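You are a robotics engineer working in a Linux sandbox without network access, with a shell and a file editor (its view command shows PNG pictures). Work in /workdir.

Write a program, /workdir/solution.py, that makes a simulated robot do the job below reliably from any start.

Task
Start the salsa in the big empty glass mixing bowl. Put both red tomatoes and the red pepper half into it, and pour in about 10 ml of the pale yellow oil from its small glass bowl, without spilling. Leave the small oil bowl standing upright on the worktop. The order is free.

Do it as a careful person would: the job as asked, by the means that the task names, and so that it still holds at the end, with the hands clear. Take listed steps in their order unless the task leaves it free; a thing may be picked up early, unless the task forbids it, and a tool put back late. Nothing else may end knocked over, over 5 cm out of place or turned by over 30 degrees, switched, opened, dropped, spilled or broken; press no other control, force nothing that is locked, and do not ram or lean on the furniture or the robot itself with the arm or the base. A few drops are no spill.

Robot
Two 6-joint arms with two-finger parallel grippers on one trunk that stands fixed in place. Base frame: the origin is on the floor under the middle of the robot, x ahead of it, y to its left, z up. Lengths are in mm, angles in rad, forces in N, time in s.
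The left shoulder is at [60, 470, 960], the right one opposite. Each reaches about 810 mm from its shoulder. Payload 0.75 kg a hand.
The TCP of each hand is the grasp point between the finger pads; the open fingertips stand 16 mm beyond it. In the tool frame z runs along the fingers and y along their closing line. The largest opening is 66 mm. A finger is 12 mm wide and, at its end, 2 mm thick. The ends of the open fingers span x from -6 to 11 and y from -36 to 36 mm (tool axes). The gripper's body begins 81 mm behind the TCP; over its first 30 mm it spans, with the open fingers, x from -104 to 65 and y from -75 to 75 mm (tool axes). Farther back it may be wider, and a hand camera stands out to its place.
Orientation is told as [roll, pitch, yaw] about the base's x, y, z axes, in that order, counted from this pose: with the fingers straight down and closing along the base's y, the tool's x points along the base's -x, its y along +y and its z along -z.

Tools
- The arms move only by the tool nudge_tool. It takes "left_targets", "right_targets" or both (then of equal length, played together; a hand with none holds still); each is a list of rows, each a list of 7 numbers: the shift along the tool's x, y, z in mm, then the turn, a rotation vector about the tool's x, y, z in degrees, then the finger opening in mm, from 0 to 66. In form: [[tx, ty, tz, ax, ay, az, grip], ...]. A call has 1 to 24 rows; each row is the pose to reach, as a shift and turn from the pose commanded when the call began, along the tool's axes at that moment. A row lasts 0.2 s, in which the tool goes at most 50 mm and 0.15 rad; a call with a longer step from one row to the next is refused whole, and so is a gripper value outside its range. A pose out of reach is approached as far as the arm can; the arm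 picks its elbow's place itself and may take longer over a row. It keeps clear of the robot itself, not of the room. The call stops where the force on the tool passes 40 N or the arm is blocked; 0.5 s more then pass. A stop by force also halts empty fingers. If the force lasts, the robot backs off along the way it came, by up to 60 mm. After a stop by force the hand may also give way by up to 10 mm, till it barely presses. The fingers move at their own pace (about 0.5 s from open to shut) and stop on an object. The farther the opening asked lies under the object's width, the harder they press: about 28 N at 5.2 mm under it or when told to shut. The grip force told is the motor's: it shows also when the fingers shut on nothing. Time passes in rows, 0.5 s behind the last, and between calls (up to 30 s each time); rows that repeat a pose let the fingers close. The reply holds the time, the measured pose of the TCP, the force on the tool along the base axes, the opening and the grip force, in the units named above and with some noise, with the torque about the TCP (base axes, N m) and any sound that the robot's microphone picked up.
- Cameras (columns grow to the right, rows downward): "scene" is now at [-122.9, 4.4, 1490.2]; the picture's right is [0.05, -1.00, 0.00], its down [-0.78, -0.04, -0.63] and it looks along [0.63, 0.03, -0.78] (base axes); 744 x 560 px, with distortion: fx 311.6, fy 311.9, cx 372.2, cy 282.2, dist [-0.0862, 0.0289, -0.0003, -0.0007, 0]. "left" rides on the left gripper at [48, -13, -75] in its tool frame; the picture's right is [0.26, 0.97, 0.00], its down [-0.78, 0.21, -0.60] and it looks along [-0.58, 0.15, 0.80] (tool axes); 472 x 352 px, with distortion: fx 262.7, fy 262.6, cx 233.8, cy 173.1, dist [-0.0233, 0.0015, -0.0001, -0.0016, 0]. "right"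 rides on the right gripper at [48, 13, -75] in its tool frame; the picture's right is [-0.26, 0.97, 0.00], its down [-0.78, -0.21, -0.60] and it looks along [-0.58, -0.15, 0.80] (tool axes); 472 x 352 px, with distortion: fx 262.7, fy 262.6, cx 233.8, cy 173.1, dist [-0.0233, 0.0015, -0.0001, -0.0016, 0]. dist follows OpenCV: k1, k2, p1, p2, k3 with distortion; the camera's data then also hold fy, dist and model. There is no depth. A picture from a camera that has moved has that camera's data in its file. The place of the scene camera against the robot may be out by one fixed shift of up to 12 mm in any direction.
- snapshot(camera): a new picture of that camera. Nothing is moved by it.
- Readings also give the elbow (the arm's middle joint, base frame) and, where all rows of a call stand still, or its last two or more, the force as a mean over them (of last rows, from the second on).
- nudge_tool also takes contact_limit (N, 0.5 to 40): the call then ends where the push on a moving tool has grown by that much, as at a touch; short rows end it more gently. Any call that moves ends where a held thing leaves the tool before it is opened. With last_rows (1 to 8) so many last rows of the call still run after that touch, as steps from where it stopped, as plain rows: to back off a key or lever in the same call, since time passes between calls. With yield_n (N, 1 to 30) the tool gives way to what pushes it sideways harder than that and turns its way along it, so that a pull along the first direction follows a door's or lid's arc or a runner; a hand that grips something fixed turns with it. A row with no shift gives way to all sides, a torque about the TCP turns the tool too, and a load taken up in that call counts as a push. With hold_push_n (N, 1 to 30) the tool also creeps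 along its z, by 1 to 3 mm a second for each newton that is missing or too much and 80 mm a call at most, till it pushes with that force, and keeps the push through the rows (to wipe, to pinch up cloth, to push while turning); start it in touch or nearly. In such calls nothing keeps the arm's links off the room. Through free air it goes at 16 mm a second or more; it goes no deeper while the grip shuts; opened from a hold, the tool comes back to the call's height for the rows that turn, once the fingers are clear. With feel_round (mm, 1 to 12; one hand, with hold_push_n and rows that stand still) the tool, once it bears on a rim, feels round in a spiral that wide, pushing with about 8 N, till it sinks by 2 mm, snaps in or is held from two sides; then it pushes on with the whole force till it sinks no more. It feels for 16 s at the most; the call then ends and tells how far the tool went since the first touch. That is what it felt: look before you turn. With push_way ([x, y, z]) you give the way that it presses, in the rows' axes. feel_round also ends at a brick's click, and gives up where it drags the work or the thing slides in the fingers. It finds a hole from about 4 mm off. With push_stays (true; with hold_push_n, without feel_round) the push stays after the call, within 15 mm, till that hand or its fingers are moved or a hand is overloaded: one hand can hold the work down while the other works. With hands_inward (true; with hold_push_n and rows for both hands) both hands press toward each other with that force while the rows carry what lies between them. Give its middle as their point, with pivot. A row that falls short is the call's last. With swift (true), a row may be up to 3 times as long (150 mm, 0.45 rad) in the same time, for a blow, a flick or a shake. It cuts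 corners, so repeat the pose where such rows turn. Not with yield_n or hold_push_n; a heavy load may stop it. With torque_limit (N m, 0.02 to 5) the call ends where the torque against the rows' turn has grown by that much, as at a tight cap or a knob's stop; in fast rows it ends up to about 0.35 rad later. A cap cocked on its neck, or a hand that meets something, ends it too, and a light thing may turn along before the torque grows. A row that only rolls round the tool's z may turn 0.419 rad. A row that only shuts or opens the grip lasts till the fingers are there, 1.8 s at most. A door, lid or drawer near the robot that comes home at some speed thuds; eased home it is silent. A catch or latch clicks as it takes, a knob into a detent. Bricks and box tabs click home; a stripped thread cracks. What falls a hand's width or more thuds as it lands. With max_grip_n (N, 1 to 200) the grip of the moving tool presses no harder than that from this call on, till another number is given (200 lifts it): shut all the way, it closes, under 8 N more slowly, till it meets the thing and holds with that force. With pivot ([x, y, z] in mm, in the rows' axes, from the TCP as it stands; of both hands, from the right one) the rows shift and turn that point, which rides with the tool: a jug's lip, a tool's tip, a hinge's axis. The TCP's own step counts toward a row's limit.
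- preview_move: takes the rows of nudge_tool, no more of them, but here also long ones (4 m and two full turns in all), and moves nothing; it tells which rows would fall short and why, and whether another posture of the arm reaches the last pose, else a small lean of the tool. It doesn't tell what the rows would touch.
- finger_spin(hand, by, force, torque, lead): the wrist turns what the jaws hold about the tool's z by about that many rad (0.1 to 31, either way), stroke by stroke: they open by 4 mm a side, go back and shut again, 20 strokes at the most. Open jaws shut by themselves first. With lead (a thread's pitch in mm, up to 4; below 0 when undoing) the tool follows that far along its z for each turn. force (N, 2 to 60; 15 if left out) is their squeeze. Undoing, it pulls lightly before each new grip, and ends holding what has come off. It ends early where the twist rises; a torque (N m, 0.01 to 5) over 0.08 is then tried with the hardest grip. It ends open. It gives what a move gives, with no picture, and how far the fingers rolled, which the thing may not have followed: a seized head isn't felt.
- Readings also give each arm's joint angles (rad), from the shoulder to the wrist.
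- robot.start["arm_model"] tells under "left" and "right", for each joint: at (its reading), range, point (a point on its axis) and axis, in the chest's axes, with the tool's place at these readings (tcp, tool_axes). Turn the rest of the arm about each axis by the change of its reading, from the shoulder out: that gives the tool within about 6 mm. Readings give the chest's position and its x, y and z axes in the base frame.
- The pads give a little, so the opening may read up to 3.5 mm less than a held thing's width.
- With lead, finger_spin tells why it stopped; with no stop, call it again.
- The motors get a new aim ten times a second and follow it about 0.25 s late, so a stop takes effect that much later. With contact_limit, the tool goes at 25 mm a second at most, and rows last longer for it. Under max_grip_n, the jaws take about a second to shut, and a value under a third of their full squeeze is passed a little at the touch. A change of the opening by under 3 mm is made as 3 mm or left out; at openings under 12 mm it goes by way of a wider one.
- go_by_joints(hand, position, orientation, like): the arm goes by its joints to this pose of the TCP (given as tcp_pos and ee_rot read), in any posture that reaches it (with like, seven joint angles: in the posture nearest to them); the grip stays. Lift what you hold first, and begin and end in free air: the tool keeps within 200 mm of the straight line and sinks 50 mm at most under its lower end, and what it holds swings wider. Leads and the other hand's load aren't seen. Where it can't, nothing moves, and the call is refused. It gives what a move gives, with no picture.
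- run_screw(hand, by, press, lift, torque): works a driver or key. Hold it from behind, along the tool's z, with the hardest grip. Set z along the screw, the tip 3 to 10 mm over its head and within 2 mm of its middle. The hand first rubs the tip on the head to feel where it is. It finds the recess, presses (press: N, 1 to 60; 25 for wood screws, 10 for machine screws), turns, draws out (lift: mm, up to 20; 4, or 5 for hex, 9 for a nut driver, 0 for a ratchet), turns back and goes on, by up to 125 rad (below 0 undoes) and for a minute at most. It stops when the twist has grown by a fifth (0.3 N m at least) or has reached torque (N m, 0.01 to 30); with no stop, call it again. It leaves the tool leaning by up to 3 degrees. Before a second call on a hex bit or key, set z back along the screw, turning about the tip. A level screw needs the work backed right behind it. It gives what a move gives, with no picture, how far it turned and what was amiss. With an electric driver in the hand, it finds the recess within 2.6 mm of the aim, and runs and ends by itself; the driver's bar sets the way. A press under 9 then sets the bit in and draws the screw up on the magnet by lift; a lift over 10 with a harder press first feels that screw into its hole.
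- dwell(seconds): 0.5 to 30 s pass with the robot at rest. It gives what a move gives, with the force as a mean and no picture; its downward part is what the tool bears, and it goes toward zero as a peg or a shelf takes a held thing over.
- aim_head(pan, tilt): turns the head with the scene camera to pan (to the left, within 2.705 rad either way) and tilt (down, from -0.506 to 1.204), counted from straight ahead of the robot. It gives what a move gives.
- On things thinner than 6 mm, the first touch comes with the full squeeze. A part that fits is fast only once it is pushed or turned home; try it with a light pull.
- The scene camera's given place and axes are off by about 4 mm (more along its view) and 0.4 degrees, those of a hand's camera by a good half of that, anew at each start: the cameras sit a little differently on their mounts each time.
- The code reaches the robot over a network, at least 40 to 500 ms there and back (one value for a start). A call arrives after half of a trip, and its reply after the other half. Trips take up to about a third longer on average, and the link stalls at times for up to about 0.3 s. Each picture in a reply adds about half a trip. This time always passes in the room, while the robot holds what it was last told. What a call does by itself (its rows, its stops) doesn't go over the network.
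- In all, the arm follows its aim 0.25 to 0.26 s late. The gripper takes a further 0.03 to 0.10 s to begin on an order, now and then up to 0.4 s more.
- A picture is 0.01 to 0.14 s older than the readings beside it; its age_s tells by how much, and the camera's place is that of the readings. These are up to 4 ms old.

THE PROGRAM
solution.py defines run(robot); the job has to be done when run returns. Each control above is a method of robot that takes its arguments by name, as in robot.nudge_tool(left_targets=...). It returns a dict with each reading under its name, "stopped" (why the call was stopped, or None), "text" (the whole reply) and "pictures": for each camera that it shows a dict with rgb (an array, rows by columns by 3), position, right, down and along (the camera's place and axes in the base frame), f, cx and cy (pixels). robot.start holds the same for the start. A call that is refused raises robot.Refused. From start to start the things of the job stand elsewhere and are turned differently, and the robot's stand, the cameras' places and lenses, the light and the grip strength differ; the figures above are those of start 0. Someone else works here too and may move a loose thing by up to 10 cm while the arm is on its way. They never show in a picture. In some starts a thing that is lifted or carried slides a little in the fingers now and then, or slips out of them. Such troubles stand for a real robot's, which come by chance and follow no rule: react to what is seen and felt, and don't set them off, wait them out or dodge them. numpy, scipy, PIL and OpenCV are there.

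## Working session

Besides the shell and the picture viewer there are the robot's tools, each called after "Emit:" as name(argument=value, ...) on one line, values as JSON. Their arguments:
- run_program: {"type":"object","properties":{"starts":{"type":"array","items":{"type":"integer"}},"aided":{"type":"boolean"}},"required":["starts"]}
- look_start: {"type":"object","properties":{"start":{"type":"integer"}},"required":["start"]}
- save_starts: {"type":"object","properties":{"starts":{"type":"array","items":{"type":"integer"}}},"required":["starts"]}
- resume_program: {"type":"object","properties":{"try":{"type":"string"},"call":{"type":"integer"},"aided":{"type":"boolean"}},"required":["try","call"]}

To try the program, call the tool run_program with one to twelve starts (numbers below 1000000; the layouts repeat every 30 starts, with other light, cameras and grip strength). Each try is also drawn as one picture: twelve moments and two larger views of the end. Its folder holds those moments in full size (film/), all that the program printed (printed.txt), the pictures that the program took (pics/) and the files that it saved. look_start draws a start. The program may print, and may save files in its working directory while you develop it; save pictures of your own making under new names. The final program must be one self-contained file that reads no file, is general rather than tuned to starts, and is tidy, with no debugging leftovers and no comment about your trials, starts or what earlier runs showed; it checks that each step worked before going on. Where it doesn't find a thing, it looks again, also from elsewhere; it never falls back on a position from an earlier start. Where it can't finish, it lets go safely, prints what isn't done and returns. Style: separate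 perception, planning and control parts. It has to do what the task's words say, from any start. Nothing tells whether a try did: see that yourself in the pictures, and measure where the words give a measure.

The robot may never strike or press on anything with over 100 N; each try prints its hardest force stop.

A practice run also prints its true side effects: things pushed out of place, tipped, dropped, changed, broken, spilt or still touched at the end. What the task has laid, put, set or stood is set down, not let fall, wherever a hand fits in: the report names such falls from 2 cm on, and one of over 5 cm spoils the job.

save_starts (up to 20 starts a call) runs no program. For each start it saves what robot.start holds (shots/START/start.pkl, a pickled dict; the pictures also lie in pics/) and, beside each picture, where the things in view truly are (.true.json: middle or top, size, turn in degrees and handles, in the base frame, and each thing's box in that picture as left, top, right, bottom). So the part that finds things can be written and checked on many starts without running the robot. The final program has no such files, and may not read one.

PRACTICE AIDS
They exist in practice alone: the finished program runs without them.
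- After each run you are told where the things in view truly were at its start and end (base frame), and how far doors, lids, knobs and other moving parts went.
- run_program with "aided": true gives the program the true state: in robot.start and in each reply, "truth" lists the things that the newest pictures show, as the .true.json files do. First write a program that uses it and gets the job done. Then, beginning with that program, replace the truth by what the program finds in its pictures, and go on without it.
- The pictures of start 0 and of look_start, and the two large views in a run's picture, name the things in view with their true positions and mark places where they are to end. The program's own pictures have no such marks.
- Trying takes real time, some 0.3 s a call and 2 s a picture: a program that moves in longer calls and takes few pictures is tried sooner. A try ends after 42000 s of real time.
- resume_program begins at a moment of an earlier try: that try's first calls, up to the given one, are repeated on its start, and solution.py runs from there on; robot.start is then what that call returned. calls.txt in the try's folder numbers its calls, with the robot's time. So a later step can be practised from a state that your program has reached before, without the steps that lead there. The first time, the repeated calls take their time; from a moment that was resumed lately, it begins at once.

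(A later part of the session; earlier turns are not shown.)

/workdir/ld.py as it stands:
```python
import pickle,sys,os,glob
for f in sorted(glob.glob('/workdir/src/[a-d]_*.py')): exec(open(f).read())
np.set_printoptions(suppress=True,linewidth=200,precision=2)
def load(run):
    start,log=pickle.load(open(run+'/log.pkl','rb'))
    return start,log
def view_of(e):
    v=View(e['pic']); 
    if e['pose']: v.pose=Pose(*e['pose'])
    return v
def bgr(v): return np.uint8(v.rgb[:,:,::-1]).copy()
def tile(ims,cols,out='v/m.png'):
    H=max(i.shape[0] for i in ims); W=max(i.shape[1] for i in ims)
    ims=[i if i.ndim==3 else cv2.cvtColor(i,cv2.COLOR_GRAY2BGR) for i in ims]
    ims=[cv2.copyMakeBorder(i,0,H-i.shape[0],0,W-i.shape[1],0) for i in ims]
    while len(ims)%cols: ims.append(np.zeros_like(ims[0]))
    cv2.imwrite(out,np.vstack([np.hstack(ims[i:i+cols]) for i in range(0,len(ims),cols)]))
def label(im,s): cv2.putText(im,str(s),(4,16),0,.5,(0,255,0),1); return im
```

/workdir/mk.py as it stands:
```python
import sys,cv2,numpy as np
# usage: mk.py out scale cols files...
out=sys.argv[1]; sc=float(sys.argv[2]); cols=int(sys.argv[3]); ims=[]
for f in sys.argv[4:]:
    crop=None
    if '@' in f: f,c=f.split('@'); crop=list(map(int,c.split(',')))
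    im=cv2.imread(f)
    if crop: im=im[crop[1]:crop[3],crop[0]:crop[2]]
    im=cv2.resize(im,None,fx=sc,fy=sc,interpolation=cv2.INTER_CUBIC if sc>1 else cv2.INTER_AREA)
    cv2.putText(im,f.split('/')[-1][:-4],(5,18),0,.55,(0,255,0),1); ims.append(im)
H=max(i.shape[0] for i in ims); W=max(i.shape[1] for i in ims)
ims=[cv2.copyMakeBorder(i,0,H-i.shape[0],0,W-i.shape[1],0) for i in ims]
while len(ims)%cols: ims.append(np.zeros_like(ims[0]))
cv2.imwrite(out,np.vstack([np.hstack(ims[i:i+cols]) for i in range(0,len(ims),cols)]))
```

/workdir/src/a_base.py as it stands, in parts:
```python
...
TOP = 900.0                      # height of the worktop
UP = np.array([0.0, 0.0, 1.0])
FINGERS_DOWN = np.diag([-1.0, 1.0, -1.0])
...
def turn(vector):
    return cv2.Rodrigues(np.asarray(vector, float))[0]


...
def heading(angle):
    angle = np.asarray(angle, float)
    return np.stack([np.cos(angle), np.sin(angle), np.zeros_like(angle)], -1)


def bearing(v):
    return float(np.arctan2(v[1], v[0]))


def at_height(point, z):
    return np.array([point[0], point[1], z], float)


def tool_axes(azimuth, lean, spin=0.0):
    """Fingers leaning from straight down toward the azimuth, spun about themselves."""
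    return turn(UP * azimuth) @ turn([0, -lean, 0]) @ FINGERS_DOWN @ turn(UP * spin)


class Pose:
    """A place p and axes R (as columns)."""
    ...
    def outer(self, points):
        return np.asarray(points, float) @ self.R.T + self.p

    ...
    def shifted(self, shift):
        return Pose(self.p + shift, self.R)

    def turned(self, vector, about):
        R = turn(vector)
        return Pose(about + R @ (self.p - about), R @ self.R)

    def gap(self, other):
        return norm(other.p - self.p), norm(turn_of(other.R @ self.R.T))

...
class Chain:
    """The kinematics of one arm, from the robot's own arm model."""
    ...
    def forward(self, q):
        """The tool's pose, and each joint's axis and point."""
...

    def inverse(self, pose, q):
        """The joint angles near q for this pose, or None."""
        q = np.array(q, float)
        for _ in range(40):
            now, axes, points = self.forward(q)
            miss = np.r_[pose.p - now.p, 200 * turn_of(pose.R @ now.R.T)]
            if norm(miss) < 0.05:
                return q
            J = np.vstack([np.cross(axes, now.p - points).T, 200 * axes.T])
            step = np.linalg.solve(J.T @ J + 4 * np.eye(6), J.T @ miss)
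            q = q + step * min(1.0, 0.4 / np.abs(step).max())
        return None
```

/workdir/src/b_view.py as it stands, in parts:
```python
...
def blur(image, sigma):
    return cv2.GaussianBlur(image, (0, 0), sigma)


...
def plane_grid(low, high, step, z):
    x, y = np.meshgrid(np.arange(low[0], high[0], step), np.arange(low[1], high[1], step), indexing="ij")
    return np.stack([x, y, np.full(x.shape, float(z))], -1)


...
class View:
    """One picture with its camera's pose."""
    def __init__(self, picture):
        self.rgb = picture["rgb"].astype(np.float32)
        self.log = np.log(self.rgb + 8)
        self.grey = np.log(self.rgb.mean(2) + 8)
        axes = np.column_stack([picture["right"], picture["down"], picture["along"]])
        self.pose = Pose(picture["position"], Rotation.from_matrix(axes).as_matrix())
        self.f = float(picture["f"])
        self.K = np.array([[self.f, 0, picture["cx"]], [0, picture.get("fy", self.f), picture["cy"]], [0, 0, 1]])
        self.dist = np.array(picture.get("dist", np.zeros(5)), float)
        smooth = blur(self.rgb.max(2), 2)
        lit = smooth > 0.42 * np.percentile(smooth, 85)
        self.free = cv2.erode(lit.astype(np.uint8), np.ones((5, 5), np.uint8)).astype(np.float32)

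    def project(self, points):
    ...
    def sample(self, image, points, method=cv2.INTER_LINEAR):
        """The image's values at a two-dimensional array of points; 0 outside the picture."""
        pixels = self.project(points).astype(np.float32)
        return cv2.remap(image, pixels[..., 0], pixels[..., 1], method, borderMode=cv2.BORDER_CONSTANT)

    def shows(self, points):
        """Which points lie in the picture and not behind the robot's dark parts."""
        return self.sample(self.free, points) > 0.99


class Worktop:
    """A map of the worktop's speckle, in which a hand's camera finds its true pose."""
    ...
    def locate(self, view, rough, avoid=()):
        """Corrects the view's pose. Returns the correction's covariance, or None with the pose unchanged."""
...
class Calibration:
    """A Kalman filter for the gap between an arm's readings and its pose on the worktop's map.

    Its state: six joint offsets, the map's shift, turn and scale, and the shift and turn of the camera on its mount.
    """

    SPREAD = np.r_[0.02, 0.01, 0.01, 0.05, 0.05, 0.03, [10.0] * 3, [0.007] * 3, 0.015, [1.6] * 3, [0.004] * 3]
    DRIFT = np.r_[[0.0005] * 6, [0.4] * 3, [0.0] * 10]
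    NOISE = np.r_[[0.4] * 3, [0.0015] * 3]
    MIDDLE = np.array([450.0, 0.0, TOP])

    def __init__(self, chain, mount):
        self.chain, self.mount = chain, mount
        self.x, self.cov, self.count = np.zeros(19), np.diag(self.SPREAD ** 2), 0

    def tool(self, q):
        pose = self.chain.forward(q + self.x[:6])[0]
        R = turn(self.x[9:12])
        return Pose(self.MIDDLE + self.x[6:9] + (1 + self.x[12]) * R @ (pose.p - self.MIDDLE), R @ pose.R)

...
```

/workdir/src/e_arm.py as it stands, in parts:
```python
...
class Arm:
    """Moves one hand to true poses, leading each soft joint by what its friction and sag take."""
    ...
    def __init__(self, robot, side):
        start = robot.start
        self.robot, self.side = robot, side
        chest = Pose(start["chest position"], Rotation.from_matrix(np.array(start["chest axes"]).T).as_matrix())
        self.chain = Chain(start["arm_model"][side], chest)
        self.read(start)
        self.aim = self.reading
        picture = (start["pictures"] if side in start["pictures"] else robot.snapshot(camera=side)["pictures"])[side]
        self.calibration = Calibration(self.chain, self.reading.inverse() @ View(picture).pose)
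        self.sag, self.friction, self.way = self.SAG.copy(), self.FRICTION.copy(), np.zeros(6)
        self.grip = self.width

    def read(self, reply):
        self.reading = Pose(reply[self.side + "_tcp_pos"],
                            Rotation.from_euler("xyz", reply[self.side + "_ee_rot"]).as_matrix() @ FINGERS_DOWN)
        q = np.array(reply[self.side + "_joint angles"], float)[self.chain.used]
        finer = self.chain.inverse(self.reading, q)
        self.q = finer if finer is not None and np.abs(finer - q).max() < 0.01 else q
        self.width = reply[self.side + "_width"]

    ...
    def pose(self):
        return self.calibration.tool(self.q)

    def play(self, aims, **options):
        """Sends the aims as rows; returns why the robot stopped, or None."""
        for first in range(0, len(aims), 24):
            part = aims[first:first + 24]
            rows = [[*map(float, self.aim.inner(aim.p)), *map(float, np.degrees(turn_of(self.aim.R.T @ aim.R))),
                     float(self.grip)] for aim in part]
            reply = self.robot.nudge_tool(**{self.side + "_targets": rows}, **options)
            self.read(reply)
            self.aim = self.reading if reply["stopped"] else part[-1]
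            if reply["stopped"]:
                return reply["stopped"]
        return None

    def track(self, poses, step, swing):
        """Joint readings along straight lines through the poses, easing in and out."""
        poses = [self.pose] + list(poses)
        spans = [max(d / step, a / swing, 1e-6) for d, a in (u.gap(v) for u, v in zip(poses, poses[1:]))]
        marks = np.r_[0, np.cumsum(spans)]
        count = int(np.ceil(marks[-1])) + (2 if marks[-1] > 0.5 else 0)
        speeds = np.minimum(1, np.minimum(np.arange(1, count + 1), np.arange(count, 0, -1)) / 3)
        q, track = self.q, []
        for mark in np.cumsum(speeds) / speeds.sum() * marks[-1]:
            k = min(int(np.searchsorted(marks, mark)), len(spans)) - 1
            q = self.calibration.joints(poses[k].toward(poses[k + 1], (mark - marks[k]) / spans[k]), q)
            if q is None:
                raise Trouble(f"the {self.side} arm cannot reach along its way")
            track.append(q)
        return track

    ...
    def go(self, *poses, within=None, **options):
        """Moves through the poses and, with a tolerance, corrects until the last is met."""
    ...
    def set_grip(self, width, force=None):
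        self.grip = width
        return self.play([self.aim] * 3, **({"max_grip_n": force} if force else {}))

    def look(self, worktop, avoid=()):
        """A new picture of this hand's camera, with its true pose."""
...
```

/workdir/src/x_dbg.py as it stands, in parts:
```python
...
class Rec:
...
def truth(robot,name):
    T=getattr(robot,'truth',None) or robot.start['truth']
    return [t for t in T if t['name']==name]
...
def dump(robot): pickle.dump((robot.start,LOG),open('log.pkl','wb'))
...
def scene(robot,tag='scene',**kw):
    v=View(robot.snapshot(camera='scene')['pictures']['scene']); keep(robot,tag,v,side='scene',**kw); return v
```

View /workdir/v/m.png

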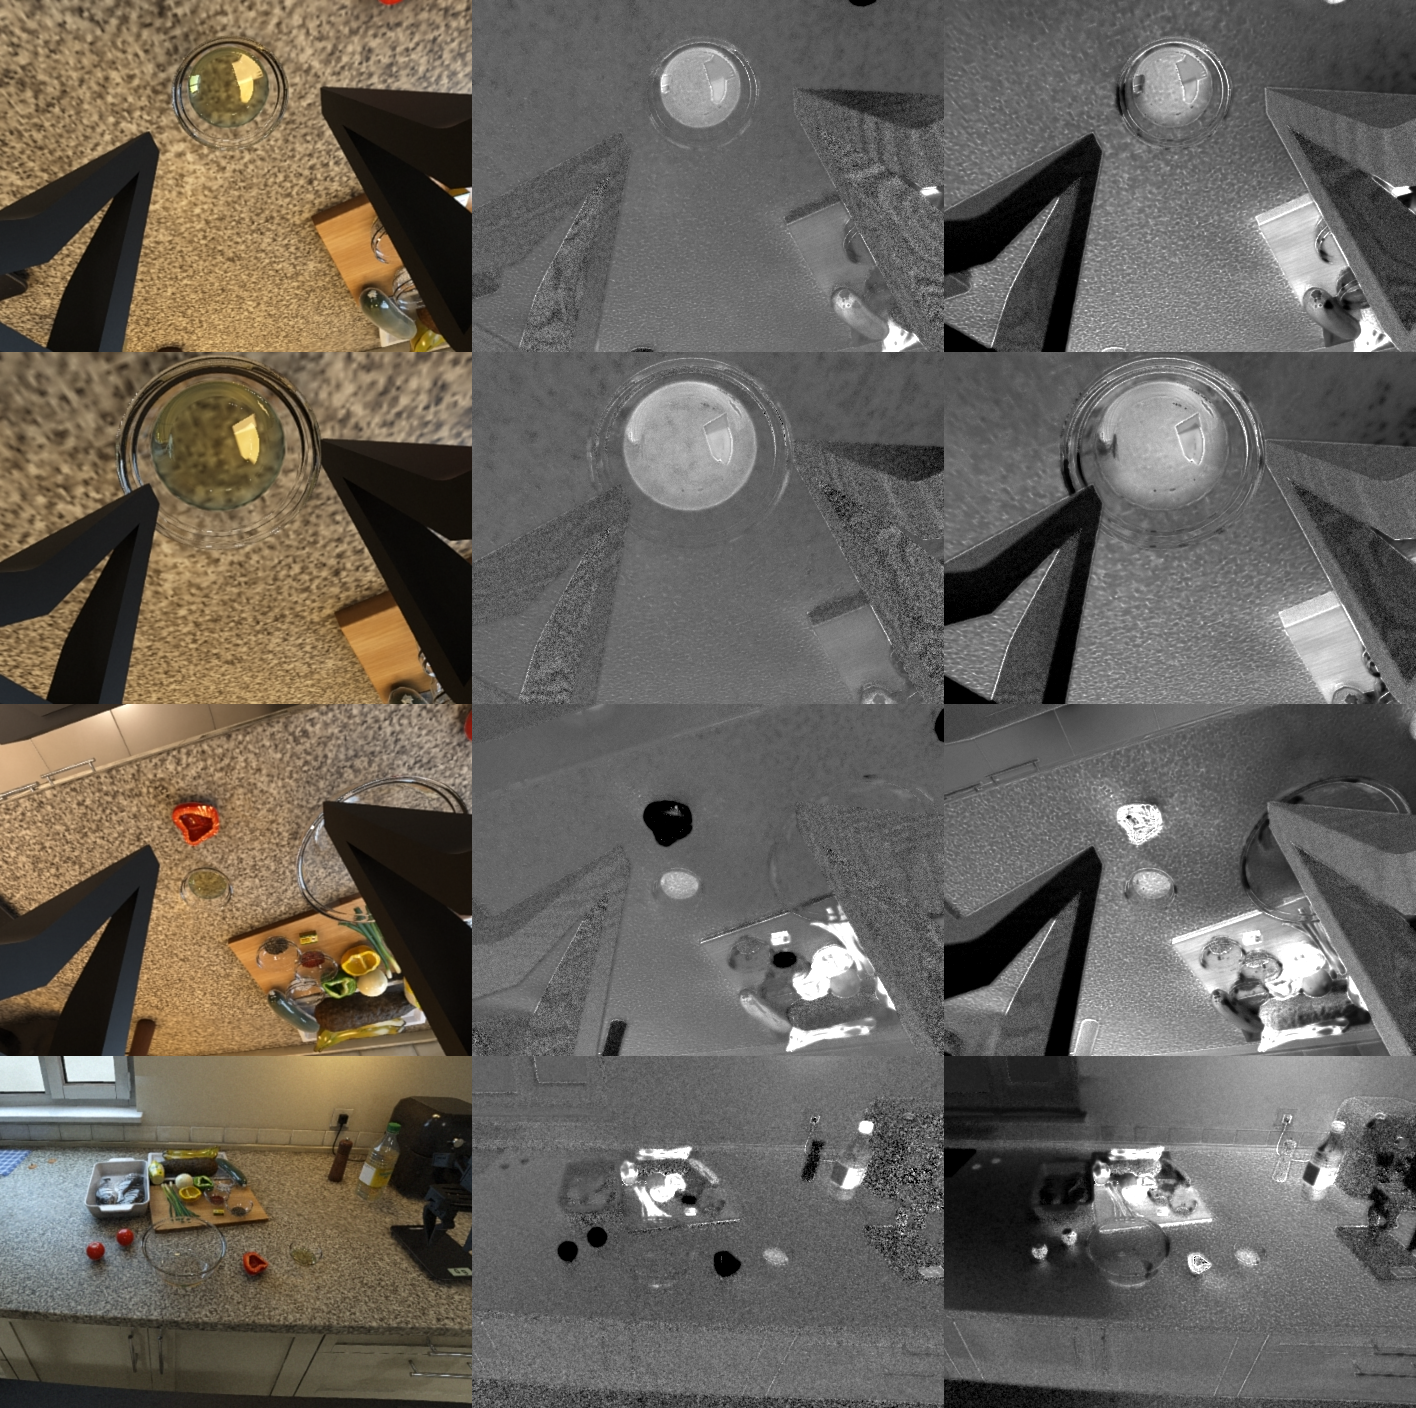

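```bash
cd /workdir; python3 - <<'E'
import re
s=open('src/b_view.py').read()
s=s.replace("""        self.log = np.log(self.rgb + 8)
""","""        # Greenness against the axis from lamp light to daylight: oil is above the worktop's value, red far below.
        self.tint = np.log(self.rgb + 8) @ np.float32([-0.6, 1.0, -0.4])
""")
open('src/b_view.py','w').write(s)
s=open('src/e_arm.py').read()
s=s.replace("""            if q is None:
                raise""","""            if q is None or not self.chain.allows(q):
                raise""")
s=s.replace("""            self.aim = self.reading if reply["stopped"] else part[-1]
""","""            distance, angle = self.reading.gap(part[-1])
            self.aim = self.reading if reply["stopped"] or distance > 40 or angle > 0.15 else part[-1]
""")
open('src/e_arm.py','w').write(s)
s=open('src/a_base.py').read()
s=s.replace("""    def inverse(self, pose, q):
""","""    def allows(self, q, margin=0.03):
        return bool(np.all(q > self.limits[:, 0] + margin) and np.all(q < self.limits[:, 1] - margin))

    def inverse(self, pose, q):
""")
open('src/a_base.py','w').write(s)
E
cat > ex4.py <<'E'
def quick_disc(v,guess,z=918):
    P=plane_grid(guess[:2]-70,guess[:2]+70,.5,z); t=blur(v.sample(v.tint,P),1.5); ok=v.shows(P)
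    m=((t>np.median(t[ok])+.05)&ok).astype(np.uint8); m=cv2.morphologyEx(m,cv2.MORPH_OPEN,np.ones((7,7)))
    c=max(cv2.findContours(m,0,1)[0],key=cv2.contourArea); (j,i),r=cv2.minEnclosingCircle(c)
    return P[0,0]+[i*.5,j*.5,0],r*.5
def run(robot):
    robot=Rec(robot)
    L,R=Arm(robot,'left'),Arm(robot,'right')
    robot.aim_head(pan=0.,tilt=0.75)
    W=Worktop(scene(robot))
    look(R,W); look(L,W)
    oil=np.array(truth(robot,'oil bowl')[0]['centre']); big=np.array(truth(robot,'glass mixing bowl')[0]['centre'])
    oil_t=oil.copy()
    az=bearing(oil-R.chain.shoulder)
    def survey(oil,tag):
        for d,h,spin in [(0,150,0),(-25,70,0),(-10,55,-.5)]:
            go(R,Pose(oil+heading(az)*d+[0,0,h],tool_axes(az,0,spin)),within=3); v=look(R,W,tag)
            oil,r=quick_disc(v,oil); print('disc',oil,r)
        return oil
    oil=survey(oil,'before')
    big=big+at_height(oil-oil_t,0)
    alpha=.3
    u=heading(az+np.pi/2+.5)
    z=-np.cos(alpha)*UP-np.sin(alpha)*u; y=np.cos(alpha)*u-np.sin(alpha)*UP
    Rg=np.column_stack([np.cross(y,z),y,z])
    G=Pose(at_height(oil,936)+42*u-z*2,Rg)
    R.set_grip(22)
    go(R,G.shifted(-z*45),within=2); look(R,W,'pre')
    go(R,G,within=1.5,step=8); look(R,W,'at')
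    R.set_grip(0); print('width',R.width); look(R,W,'closed'); print(truth(robot,'oil bowl'))
    G=R.pose; hold=G.inverse()@Pose(at_height(oil,TOP),np.column_stack([heading(bearing(u)+np.pi/2),-u,UP]))
    go(R,G.shifted([0,0,30]),step=8); look(R,W,'lift'); print(truth(robot,'oil bowl'))
    go(R,G.shifted([0,0,120]),step=15); look(R,W,'lift2'); print(truth(robot,'oil bowl'))
    azb=bearing(big-R.chain.shoulder)
    lip=at_height(big,1025)-heading(azb)*35
    def pour(th):
        B=Pose([0,0,0],np.column_stack([heading(azb+np.pi),heading(azb-np.pi/2),UP])); B=B.shifted(lip-B.outer([43,0,38]))
        return B.turned(B.R[:,1]*th,lip)@hold.inverse()
    go(R,pour(.3).shifted([0,0,35]),step=15,swing=.04); go(R,pour(.3),step=10,within=2); look(R,W,'tilt',avoid=[(big,110)]); print(truth(robot,'oil bowl'))
    # left camera from the side
    azl=bearing(lip-L.chain.shoulder)
    go(L,Pose(lip-heading(azl)*200+[0,0,100],tool_axes(azl,.5,0)));look(L,W,'side')
    go(L,Pose(lip-heading(azl)*130+[0,0,15],tool_axes(azl,1.2,0)));look(L,W,'side')
    for d in [22,26,29,32,35,38,41]:
        go(R,pour(np.radians(d)),step=5,swing=.015,within=1.5); look(R,W,'tilt%d'%d,avoid=[(big,110)]); look(L,W,'side%d'%d); print(truth(robot,'oil bowl'))
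        robot.dwell(seconds=2); look(R,W,'tiltw%d'%d,avoid=[(big,110)])
    go(R,pour(.3),step=5,swing=.03,within=1.5); look(R,W,'back',avoid=[(big,110)]);look(L,W,'side')
    go(R,pour(.3).shifted([0,0,35]),G.shifted([0,0,120]),step=15,swing=.04); look(R,W,'lift2')
    go(R,G.shifted([0,0,15]),step=15,within=2); go(R,G,step=4,within=1); look(R,W,'down')
    R.set_grip(22); go(R,G.shifted(-z*45),step=10); R.set_grip(66)
    survey(oil,'after')
    go(L,Pose(lip-heading(azl)*200+[0,0,100],tool_axes(azl,.5,0)))
    go(L,Pose(at_height(big,1090)-heading(azl)*90,tool_axes(azl,.2,0)));look(L,W,'puddle'); scene(robot)
    dump(robot)
E
cat src/a_base.py src/b_view.py src/e_arm.py src/x_dbg.py ex4.py > solution.py
```

```text
(no output)
```

Emit:
run_program(starts=[0], aided=true)

```text
start 0: the program crashed; ended at 34 s after 29 calls; force stops 0; side effects: oil bowl is still touched; picture: runs/006_start0/film.png
truly, at the start (base frame, mm): tomato middle [459.0, 216.0, 923.0]; glass mixing bowl middle [402.0, 9.0, 949.0], turned -164.0 degrees; tomato middle [545.0, 285.0, 921.0]; red pepper half middle [361.0, -213.0, 916.0], turned -127.0 degrees; oil bowl middle [492.0, -301.0, 919.0], turned -16.0 degrees; speckled worktop top [740.0, 0.0, 900.0], turned -90.0 degrees; teaspoon middle [460.0, 700.0, 907.0], turned -82.0 degrees; pastry brush middle [540.0, 720.0, 906.0], turned -75.0 degrees
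truly, at the end (base frame, mm): tomato middle [459.0, 216.0, 923.0]; glass mixing bowl middle [402.0, 9.0, 949.0], turned -164.0 degrees; tomato middle [545.0, 285.0, 921.0]; red pepper half middle [361.0, -213.0, 916.0], turned -127.0 degrees; oil bowl middle [487.0, -306.0, 1040.0], turned -26.0 degrees; speckled worktop top [740.0, 0.0, 900.0], turned -90.0 degrees; pepper bowl middle [687.0, -158.0, 937.0], turned -90.0 degrees; stock cube middle [679.0, -95.0, 923.0], turned -90.0 degrees; teaspoon middle [460.0, 700.0, 907.0], turned -82.0 degrees; paprika bowl middle [746.0, -93.0, 937.0], turned -90.0 degrees; chopping board middle [748.0, -50.0, 909.0], turned -78.0 degrees; salt bowl middle [827.0, -123.0, 937.0], turned -90.0 degrees; pastry brush middle [540.0, 720.0, 906.0], turned -75.0 degrees; yellow pepper half middle [757.0, -1.0, 933.0], turned -162.0 degrees; spring onion middle [747.0, 30.0, 922.0], turned -152.0 degrees; spring onion middle [735.0, 44.0, 922.0], turned -159.0 degrees
2.760223388671875
[14] go right [ 479.07 -302.87  973.  ] calls 2 err [ 0.91  1.08 -0.39] [-0.19 -0.07  0.34] w 66.0 
[15] look before right True upd [-0.74  0.43 -0.55] [ 0.03 -0.02 -0.06] cpu 0.29
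disc [ 488.58 -299.52  918.  ] 32.512451171875
[19] go right [ 445.76 -263.61  980.9 ] calls 3 err [-0.43 -0.43  0.63] [-0.27  0.13  0.17] w 21.8 
[20] look pre right True upd [ 0.28 -1.6  -0.11] [0.04 0.12 0.04] cpu 0.28
[22] go right [ 455.95 -272.16  937.91] calls 2 err [ 0.61  0.07 -0.93] [ 0.01 -0.17 -0.34] w 21.8 
[23] look at right True upd [ 0.06 -0.9  -0.16] [-0.03  0.09 -0.01] cpu 0.22
width 2.2
[25] look closed right True upd [-0.18 -0.54 -0.58] [-0.06  0.05  0.01] cpu 0.17
[{'name': 'oil bowl', 'centre': [488.0, -306.0, 920.0], 'size': [87.0, 87.0, 38.0], 'yaw': -27.0, 'tilt': 5, 'foot_top_z': [896.0, 944.0]}]
[26] go right [ 456.68 -273.86  967.05] calls 1 err [ 0.71  0.05 -4.13] [-0.27  0.59 -0.16] w 2.2 
[27] look lift right True upd [ 0.07 -0.64 -0.2 ] [ 0.01  0.08 -0.1 ] cpu 0.27
[{'name': 'oil bowl', 'centre': [488.0, -306.0, 945.0], 'size': [87.0, 87.0, 38.0], 'yaw': -27.0, 'tilt': 4, 'foot_top_z': [923.0, 967.0]}]
[28] go right [ 456.68 -273.86 1057.05] calls 1 err [-0.53 -0.09 -0.02] [ 0.07  0.09 -0.  ] w 2.2 
[29] look lift2 right True upd [-0.2  -0.43 -0.22] [ 0.04  0.02 -0.05] cpu 0.51
[{'name': 'oil bowl', 'centre': [487.0, -306.0, 1040.0], 'size': [87.0, 87.0, 38.0], 'yaw': -26.0, 'tilt': 5, 'foot_top_z': [1017.0, 1063.0]}]
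Traceback (most recent call last):
  File "solution.py", line 504, in run
    go(R,pour(.3).shifted([0,0,35]),step=15,swing=.04); go(R,pour(.3),step=10,within=2); look(R,W,'tilt',avoid=[(big,110)]); print(truth(robot,'oil bowl'))
    ~~^^^^^^^^^^^^^^^^^^^^^^^^^^^^^^^^^^^^^^^^^^^^^^^^
  File "solution.py", line 456, in go
    n=arm.robot.n; s=arm.go(*poses,**kw); a=arm.pose; b=poses[-1]
                     ~~~~~~^^^^^^^^^^^^^
  File "solution.py", line 403, in go
    stopped = self.follow(poses, **options)
  File "solution.py", line 384, in follow
    for q in self.track(poses, step, swing):
             ~~~~~~~~~~^^^^^^^^^^^^^^^^^^^^
  File "solution.py", line 376, in track
    raise Trouble(f"the {self.side} arm cannot reach along its way")
<run_path>.Trouble: the right arm cannot reach along its way
```

```bash
cd /workdir; P=runs/006_start0/pics; ls $P/*right.png; python3 mk.py v/m.png 1.6 2 $(ls $P/*right.png | tail -5 | head -5 | sed 4d)
```

```text
runs/006_start0/pics/000_right.png
runs/006_start0/pics/003_right.png
runs/006_start0/pics/010_right.png
runs/006_start0/pics/014_right.png
runs/006_start0/pics/017_right.png
runs/006_start0/pics/024_right.png
runs/006_start0/pics/027_right.png
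runs/006_start0/pics/030_right.png
runs/006_start0/pics/032_right.png
runs/006_start0/pics/035_right.png
```

View /workdir/v/m.png

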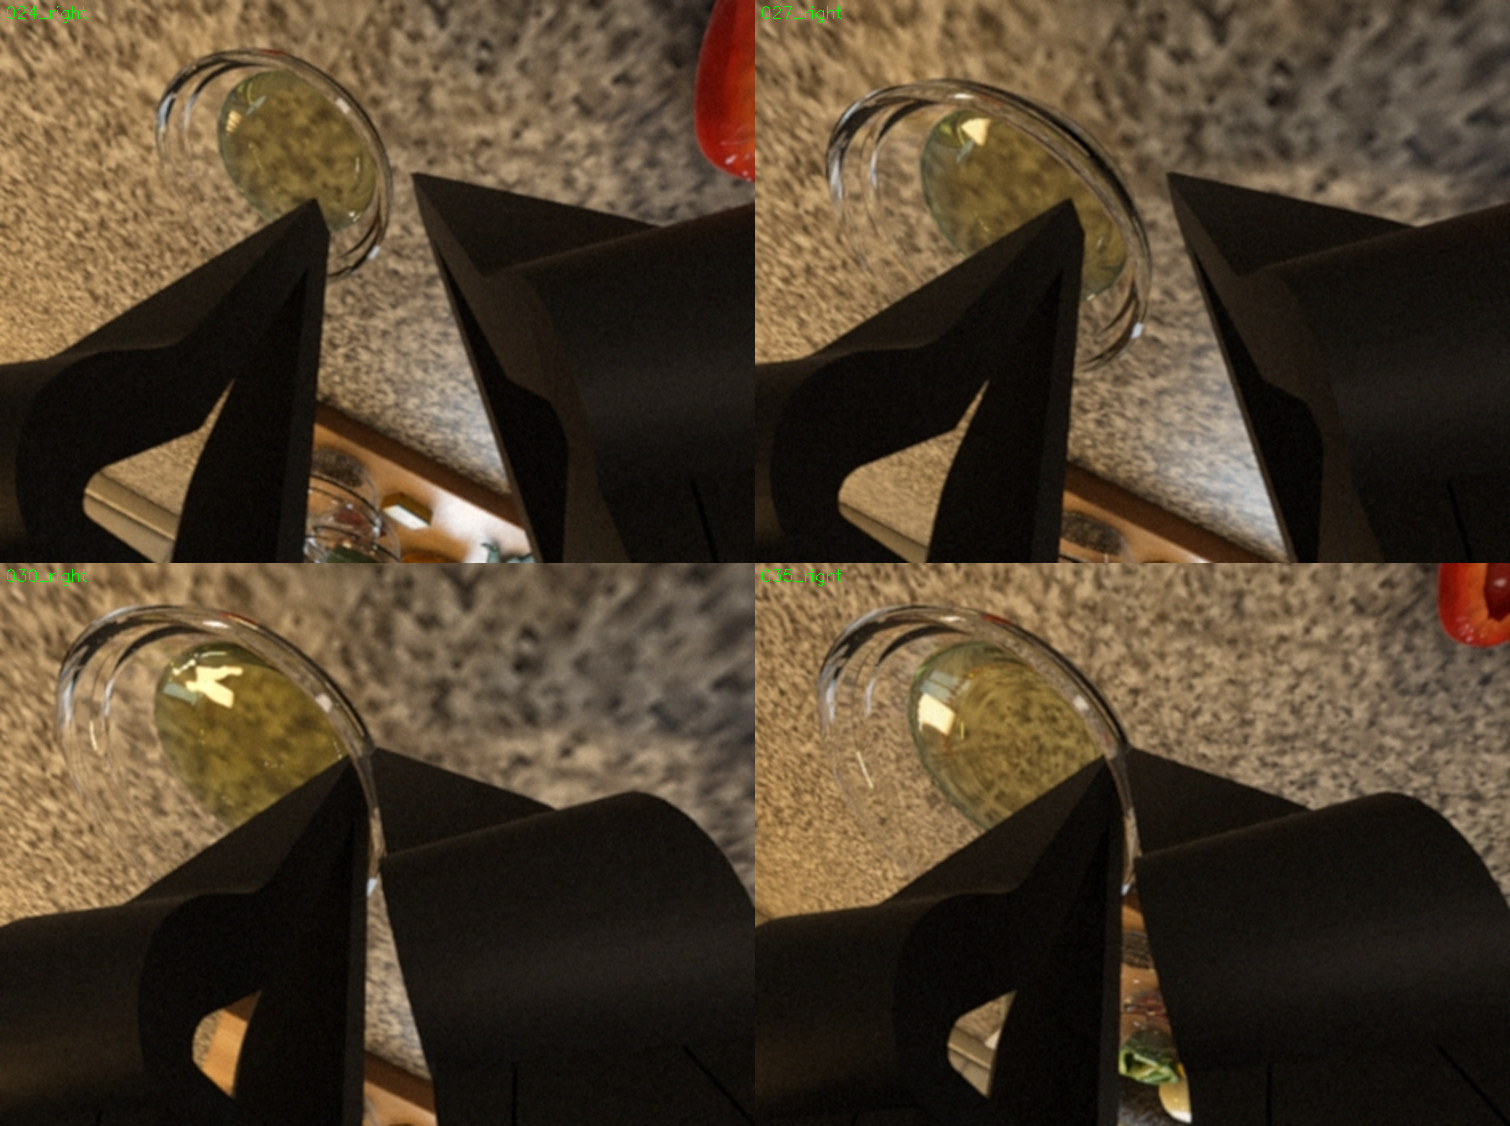

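```bash
cd /workdir; python3 - <<'E'
s=open('ex4.py').read()
s=s.replace("alpha=.3","alpha=.36")
s=s.replace("np.column_stack([heading(bearing(u)+np.pi/2),-u,UP]))","np.column_stack([heading(bearing(u)+np.pi/2+.4),heading(bearing(u)+np.pi+.4),UP]))")
s=s.replace("lip=at_height(big,1025)-heading(azb)*35","lip=at_height(big,1025)-heading(azb)*45")
s=s.replace("pour(.3).shifted([0,0,35])","pour(.3).shifted([0,0,30]-heading(azb)*50)")
open('ex4.py','w').write(s)
E
cat src/a_base.py src/b_view.py src/e_arm.py src/x_dbg.py ex4.py > solution.py
```

```text
(no output)
```

Emit:
run_program(starts=[0], aided=true)

```text
start 0: the program crashed; ended at 31 s after 26 calls; force stops 0; side effects: oil bowl is still touched; picture: runs/007_start0/film.png
truly, at the start (base frame, mm): tomato middle [459.0, 216.0, 923.0]; glass mixing bowl middle [402.0, 9.0, 949.0], turned -164.0 degrees; tomato middle [545.0, 285.0, 921.0]; red pepper half middle [361.0, -213.0, 916.0], turned -127.0 degrees; oil bowl middle [492.0, -301.0, 919.0], turned -16.0 degrees; speckled worktop top [740.0, 0.0, 900.0], turned -90.0 degrees; teaspoon middle [460.0, 700.0, 907.0], turned -82.0 degrees; pastry brush middle [540.0, 720.0, 906.0], turned -75.0 degrees
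truly, at the end (base frame, mm): tomato middle [459.0, 216.0, 923.0]; glass mixing bowl middle [402.0, 9.0, 949.0], turned -164.0 degrees; tomato middle [545.0, 285.0, 921.0]; red pepper half middle [361.0, -213.0, 916.0], turned -127.0 degrees; oil bowl middle [486.0, -307.0, 1042.0], turned -26.0 degrees; speckled worktop top [740.0, 0.0, 900.0], turned -90.0 degrees; pepper bowl middle [687.0, -158.0, 937.0], turned -90.0 degrees; stock cube middle [679.0, -95.0, 923.0], turned -90.0 degrees; teaspoon middle [460.0, 700.0, 907.0], turned -82.0 degrees; paprika bowl middle [746.0, -93.0, 937.0], turned -90.0 degrees; chopping board middle [748.0, -50.0, 909.0], turned -78.0 degrees; pastry brush middle [540.0, 720.0, 906.0], turned -75.0 degrees; salt bowl middle [827.0, -123.0, 937.0], turned -90.0 degrees; yellow pepper half middle [757.0, -1.0, 933.0], turned -162.0 degrees; spring onion middle [747.0, 30.0, 922.0], turned -152.0 degrees; spring onion middle [735.0, 44.0, 922.0], turned -159.0 degrees
[ 479.15 -302.94  973.  ] calls 1 err [ 0.12 -1.56  0.51] [ 0.12 -0.17 -0.49] w 66.0 
[14] look before right True upd [-0.78  0.51 -0.48] [-0.06 -0.05 -0.08] cpu 0.25
disc [ 488.39 -299.46  918.  ] 32.554500579833984
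[17] go right [ 443.53 -261.83  979.99] calls 2 err [-0.07 -0.62  0.91] [ 0.09 -0.27 -0.09] w 21.8 
[18] look pre right True upd [ 0.76 -1.33  0.02] [-0.12  0.09 -0.01] cpu 0.31
[19] go right [ 455.67 -272.02  937.87] calls 1 err [-0.53  0.39 -0.25] [-0.06 -0.12  0.29] w 21.8 
[20] look at right True upd [-0.24 -0.85 -0.37] [-0.04  0.06  0.  ] cpu 0.20
width 2.2
[22] look closed right True upd [ 0.09 -0.82 -0.35] [ 0.    0.08 -0.02] cpu 0.19
[{'name': 'oil bowl', 'centre': [488.0, -306.0, 921.0], 'size': [87.0, 87.0, 38.0], 'yaw': -26.0, 'tilt': 6, 'foot_top_z': [895.0, 946.0]}]
[23] go right [ 455.13 -273.3   966.78] calls 1 err [ 0.72 -0.42 -2.42] [-0.12  0.36  0.2 ] w 2.2 
[24] look lift right True upd [ 0.06 -0.81 -0.24] [0.   0.04 0.03] cpu 0.28
[{'name': 'oil bowl', 'centre': [489.0, -306.0, 948.0], 'size': [87.0, 87.0, 38.0], 'yaw': -26.0, 'tilt': 5, 'foot_top_z': [923.0, 972.0]}]
[25] go right [ 455.13 -273.3  1056.78] calls 1 err [-1.31 -1.34  1.62] [0.3  0.23 0.09] w 2.2 
[26] look lift2 right True upd [ 0.07 -0.47 -0.37] [-0.05  0.04 -0.01] cpu 0.39
[{'name': 'oil bowl', 'centre': [486.0, -307.0, 1042.0], 'size': [87.0, 87.0, 38.0], 'yaw': -26.0, 'tilt': 5, 'foot_top_z': [1017.0, 1067.0]}]
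Traceback (most recent call last):
  File "solution.py", line 504, in run
    go(R,pour(.3).shifted([0,0,30]-heading(azb)*50),step=15,swing=.04); go(R,pour(.3),step=10,within=2); look(R,W,'tilt',avoid=[(big,110)]); print(truth(robot,'oil bowl'))
    ~~^^^^^^^^^^^^^^^^^^^^^^^^^^^^^^^^^^^^^^^^^^^^^^^^^^^^^^^^^^^^^^^^
  File "solution.py", line 456, in go
    n=arm.robot.n; s=arm.go(*poses,**kw); a=arm.pose; b=poses[-1]
                     ~~~~~~^^^^^^^^^^^^^
  File "solution.py", line 403, in go
    stopped = self.follow(poses, **options)
  File "solution.py", line 384, in follow
    for q in self.track(poses, step, swing):
             ~~~~~~~~~~^^^^^^^^^^^^^^^^^^^^
  File "solution.py", line 376, in track
    raise Trouble(f"the {self.side} arm cannot reach along its way")
<run_path>.Trouble: the right arm cannot reach along its way
```

```bash
cd /workdir; cat > t8.py <<'E'
from ld import *
import json
def pic(run,n,c):
    d=json.load(open(f'{run}/pics/{n:03d}_{c}.json')); d['rgb']=cv2.imread(f'{run}/pics/{n:03d}_{c}.png')[:,:,::-1]; return d
run='runs/007_start0'; print(sorted(os.listdir(run+'/pics'))[::2])
st=pickle.load(open('shots/0/start.pkl','rb'))
fs=sorted(glob.glob(run+'/pics/*scene.png')); W=Worktop(View(pic(run,int(fs[-1].split('/')[-1][:3]),'scene')))
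tool0=Pose(st['right_tcp_pos'],Rotation.from_euler('xyz',st['right_ee_rot']).as_matrix()@FINGERS_DOWN); mount=tool0.inverse()@View(st['pictures']['right']).pose
print(mount.p,mount.R)
ims=[]
for f in sorted(glob.glob(run+'/pics/*right.png'))[3:7]:
    v=View(pic(run,int(f.split('/')[-1][:3]),'right')); W.locate(v,True); T=v.pose@mount.inverse(); im=cv2.resize(bgr(v),None,fx=1.6,fy=1.6)
    print(T.p)
    def dots(P,c):
        for u in v.project(P): cv2.circle(im,tuple(((u+.5)*1.6-.5).round().astype(int)),1,c,-1)
    dots(np.array([488.4,-299.5,937])+43.5*heading(np.linspace(0,6.28,40)),(0,255,0))
    w=[33,11,11,1.1][len(ims)]
    dots(T.outer([[x,s*w,16] for x in (-6,0,6,11) for s in (-1,1)]),(0,0,255))
    ims.append(im)
tile(ims,2)
E
python3 t8.py
```

```text
['000_left.json', '000_right.json', '000_scene.json', '002_scene.json', '003_right.json', '004_left.json', '009_right.json', '014_right.json', '016_right.json', '021_right.json', '024_right.json', '026_right.json', '028_right.json', '031_right.json']
[ 47.8   11.97 -75.8 ] [[-0.26 -0.78 -0.58]
 [ 0.97 -0.21 -0.15]
 [ 0.   -0.6   0.8 ]]
[ 464.06 -307.99  988.14]
[ 477.71 -303.23  972.32]
[ 444.58 -263.42  980.79]
[ 455.3  -272.67  935.84]
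```

View /workdir/v/m.png

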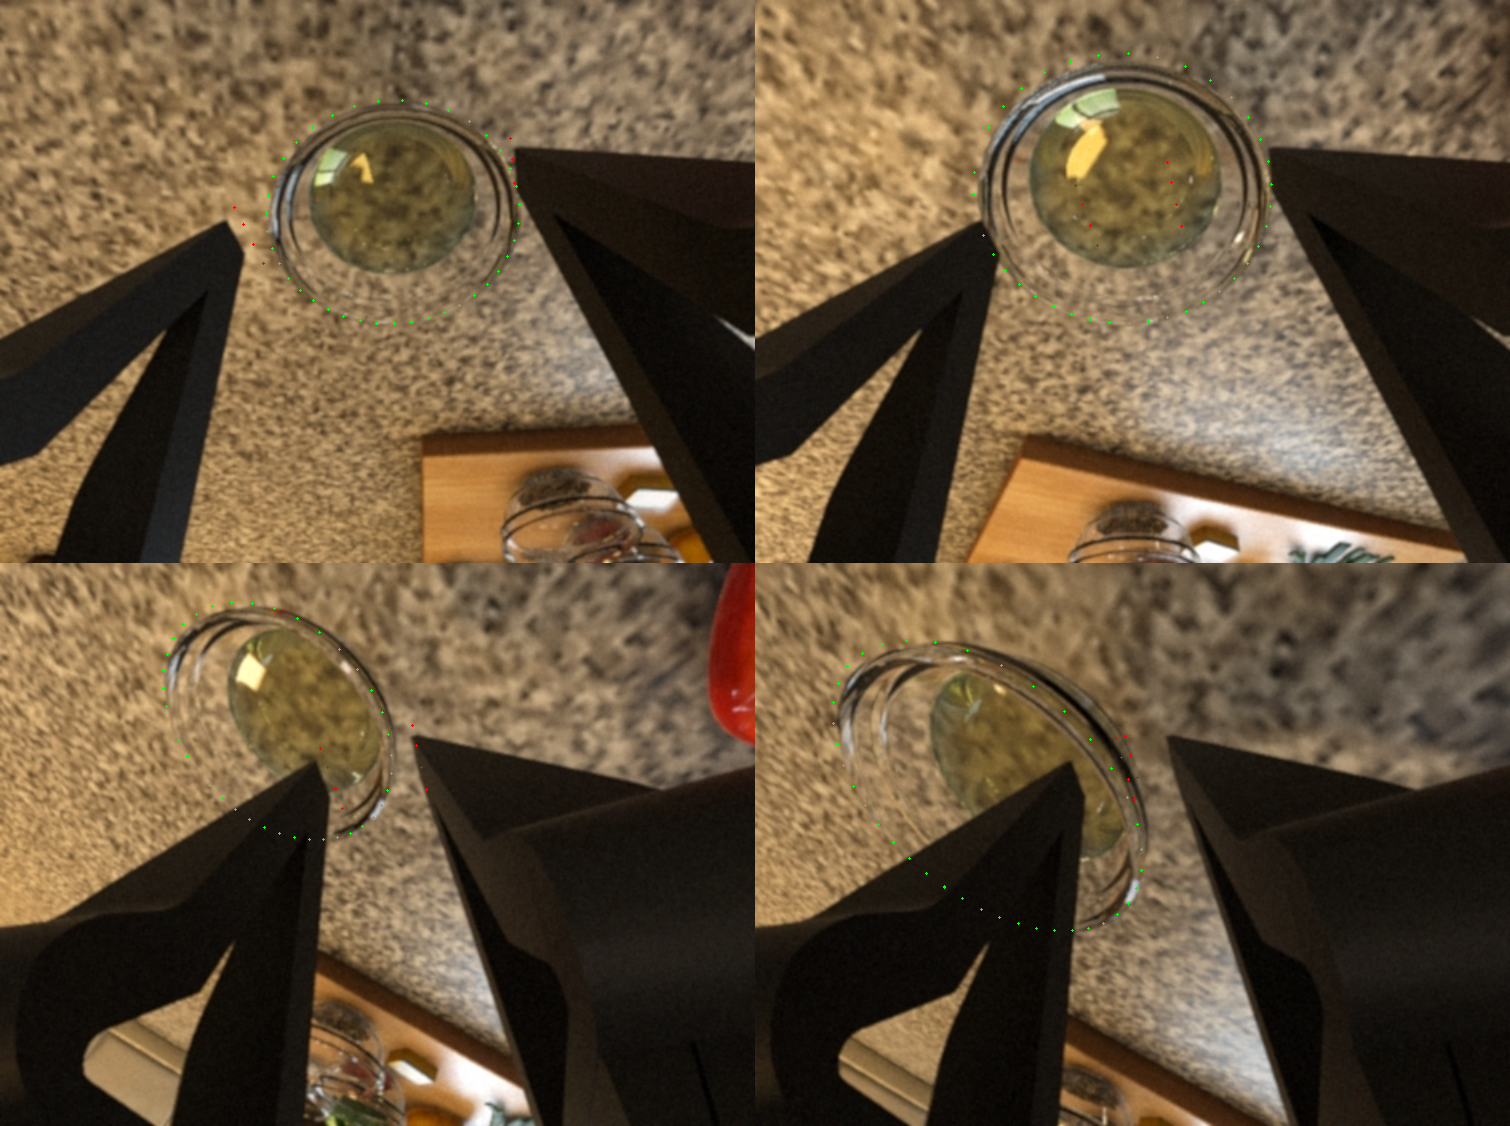

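```bash
cd /workdir; python3 - <<'E'
s=open('src/b_view.py').read()
s=s.replace("DRIFT = np.r_[[0.0005] * 6, [0.4] * 3, [0.0] * 10]","DRIFT = np.r_[[0.001] * 6, [0.8] * 3, [0.0] * 10]")
open('src/b_view.py','w').write(s)
s=open('ex4.py').read()
s=s.replace("alpha=.36","alpha=.25")
s=s.replace("u=heading(az+np.pi/2+.5)","u=heading(az+np.pi-.3)")
s=s.replace("np.column_stack([heading(azb+np.pi),heading(azb-np.pi/2),UP])","np.column_stack([heading(azb-np.pi/2-.2),heading(azb-.2),UP])")
s=s.replace("lip=at_height(big,1025)-heading(azb)*45","lip=at_height(big,1015)")
s=s.replace("pour(.3).shifted([0,0,30]-heading(azb)*50)","pour(0).shifted([0,0,45]-heading(azb)*20)")
s=s.replace("go(R,pour(.3),step=10,within=2)","look(R,W,'tilt0',avoid=[(big,110)]); go(R,pour(.15).shifted([0,0,35]),step=10,swing=.03); look(R,W,'tilt9',avoid=[(big,110)]); go(R,pour(.3).shifted([0,0,10]),step=10,swing=.03,within=2)")
s=s.replace("go(R,pour(.3),step=5","go(R,pour(.3).shifted([0,0,10]),step=5")
open('ex4.py','w').write(s)
E
cat src/a_base.py src/b_view.py src/e_arm.py src/x_dbg.py ex4.py > solution.py
cat > fake.py <<'E'
"""Kinematic stand-in for the robot: checks a program's reach offline."""
from ld import *
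import json
class Fake:
    class Refused(Exception): pass
    def __init__(s,n):
        s.start=pickle.load(open(f'shots/{n}/start.pkl','rb')); s.start['truth']=json.load(open(f'shots/{n}/pics/000_scene.true.json'))['things']
        s.ch={h:Chain(s.start['arm_model'][h],Pose([0,0,960],np.eye(3))) for h in('left','right')}
        s.q={h:s.ch[h].zero.copy() for h in s.ch}; s.w={h:66. for h in s.ch}
        s.mount={h:s.ch[h].tool.inverse()@View(s.start['pictures'][h]).pose for h in s.ch}
    def rep(s):
        r={'stopped':None,'t':0,'text':''}
        for h,c in s.ch.items():
            T=c.forward(s.q[h])[0]; r[h+'_tcp_pos']=T.p; r[h+'_ee_rot']=Rotation.from_matrix(T.R@FINGERS_DOWN).as_euler('xyz'); r[h+'_joint angles']=np.insert(s.q[h],2,0); r[h+'_width']=s.w[h]
        return r
    def nudge_tool(s,**kw):
        for h,c in s.ch.items():
            T=c.forward(s.q[h])[0]
            for row in kw.get(h+'_targets',[]):
                s.q[h]=c.inverse(T@Pose(row[:3],turn(np.radians(row[3:6]))),s.q[h]); s.w[h]=row[6]
        return s.rep()
    def dwell(s,**k): return s.rep()
    aim_head=dwell
    def snapshot(s,camera):
        p=dict(s.start['pictures'][camera])
        if camera!='scene':
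            T=s.ch[camera].forward(s.q[camera])[0]@s.mount[camera]; p.update(position=T.p,right=T.R[:,0],down=T.R[:,1],along=T.R[:,2])
        return {'pictures':{camera:p},'stopped':None}
E
cat > t9.py <<'E'
from fake import *
g={}; exec(open('solution.py').read(),g)
g['Worktop'].locate=lambda *a:None; g['quick_disc']=lambda v,o:(o,30); g['dump']=lambda r:0
g['run'](Fake(0))
E
python3 t9.py | grep -v -e look -e name | tail -8
```

```text
[103] go right [ 492. -301. 1069.] calls 1 err [ 0.57 -0.15 -2.18] [-0.06  0.31 -0.09] w 66.0 
disc [ 492. -301.  919.] 30
[105] go right [ 468.72 -310.11  989.  ] calls 1 err [-0.69 -0.14  1.04] [-0.02 -0.25  0.06] w 66.0 
disc [ 492. -301.  919.] 30
[107] go right [ 482.69 -304.64  974.  ] calls 1 err [ 1.08  0.46 -1.52] [-0.06  0.03  0.11] w 66.0 
disc [ 492. -301.  919.] 30
[109] go left [ 282.82  169.61 1115.  ] calls 1 err [-0.57  0.51  0.84] [ 0.28  0.01 -0.14] w 66.0 
[110] go left [ 348.37   81.27 1090.  ] calls 1 err [0.3  0.16 0.47] [-0.1   0.06  0.14] w 66.0 
```

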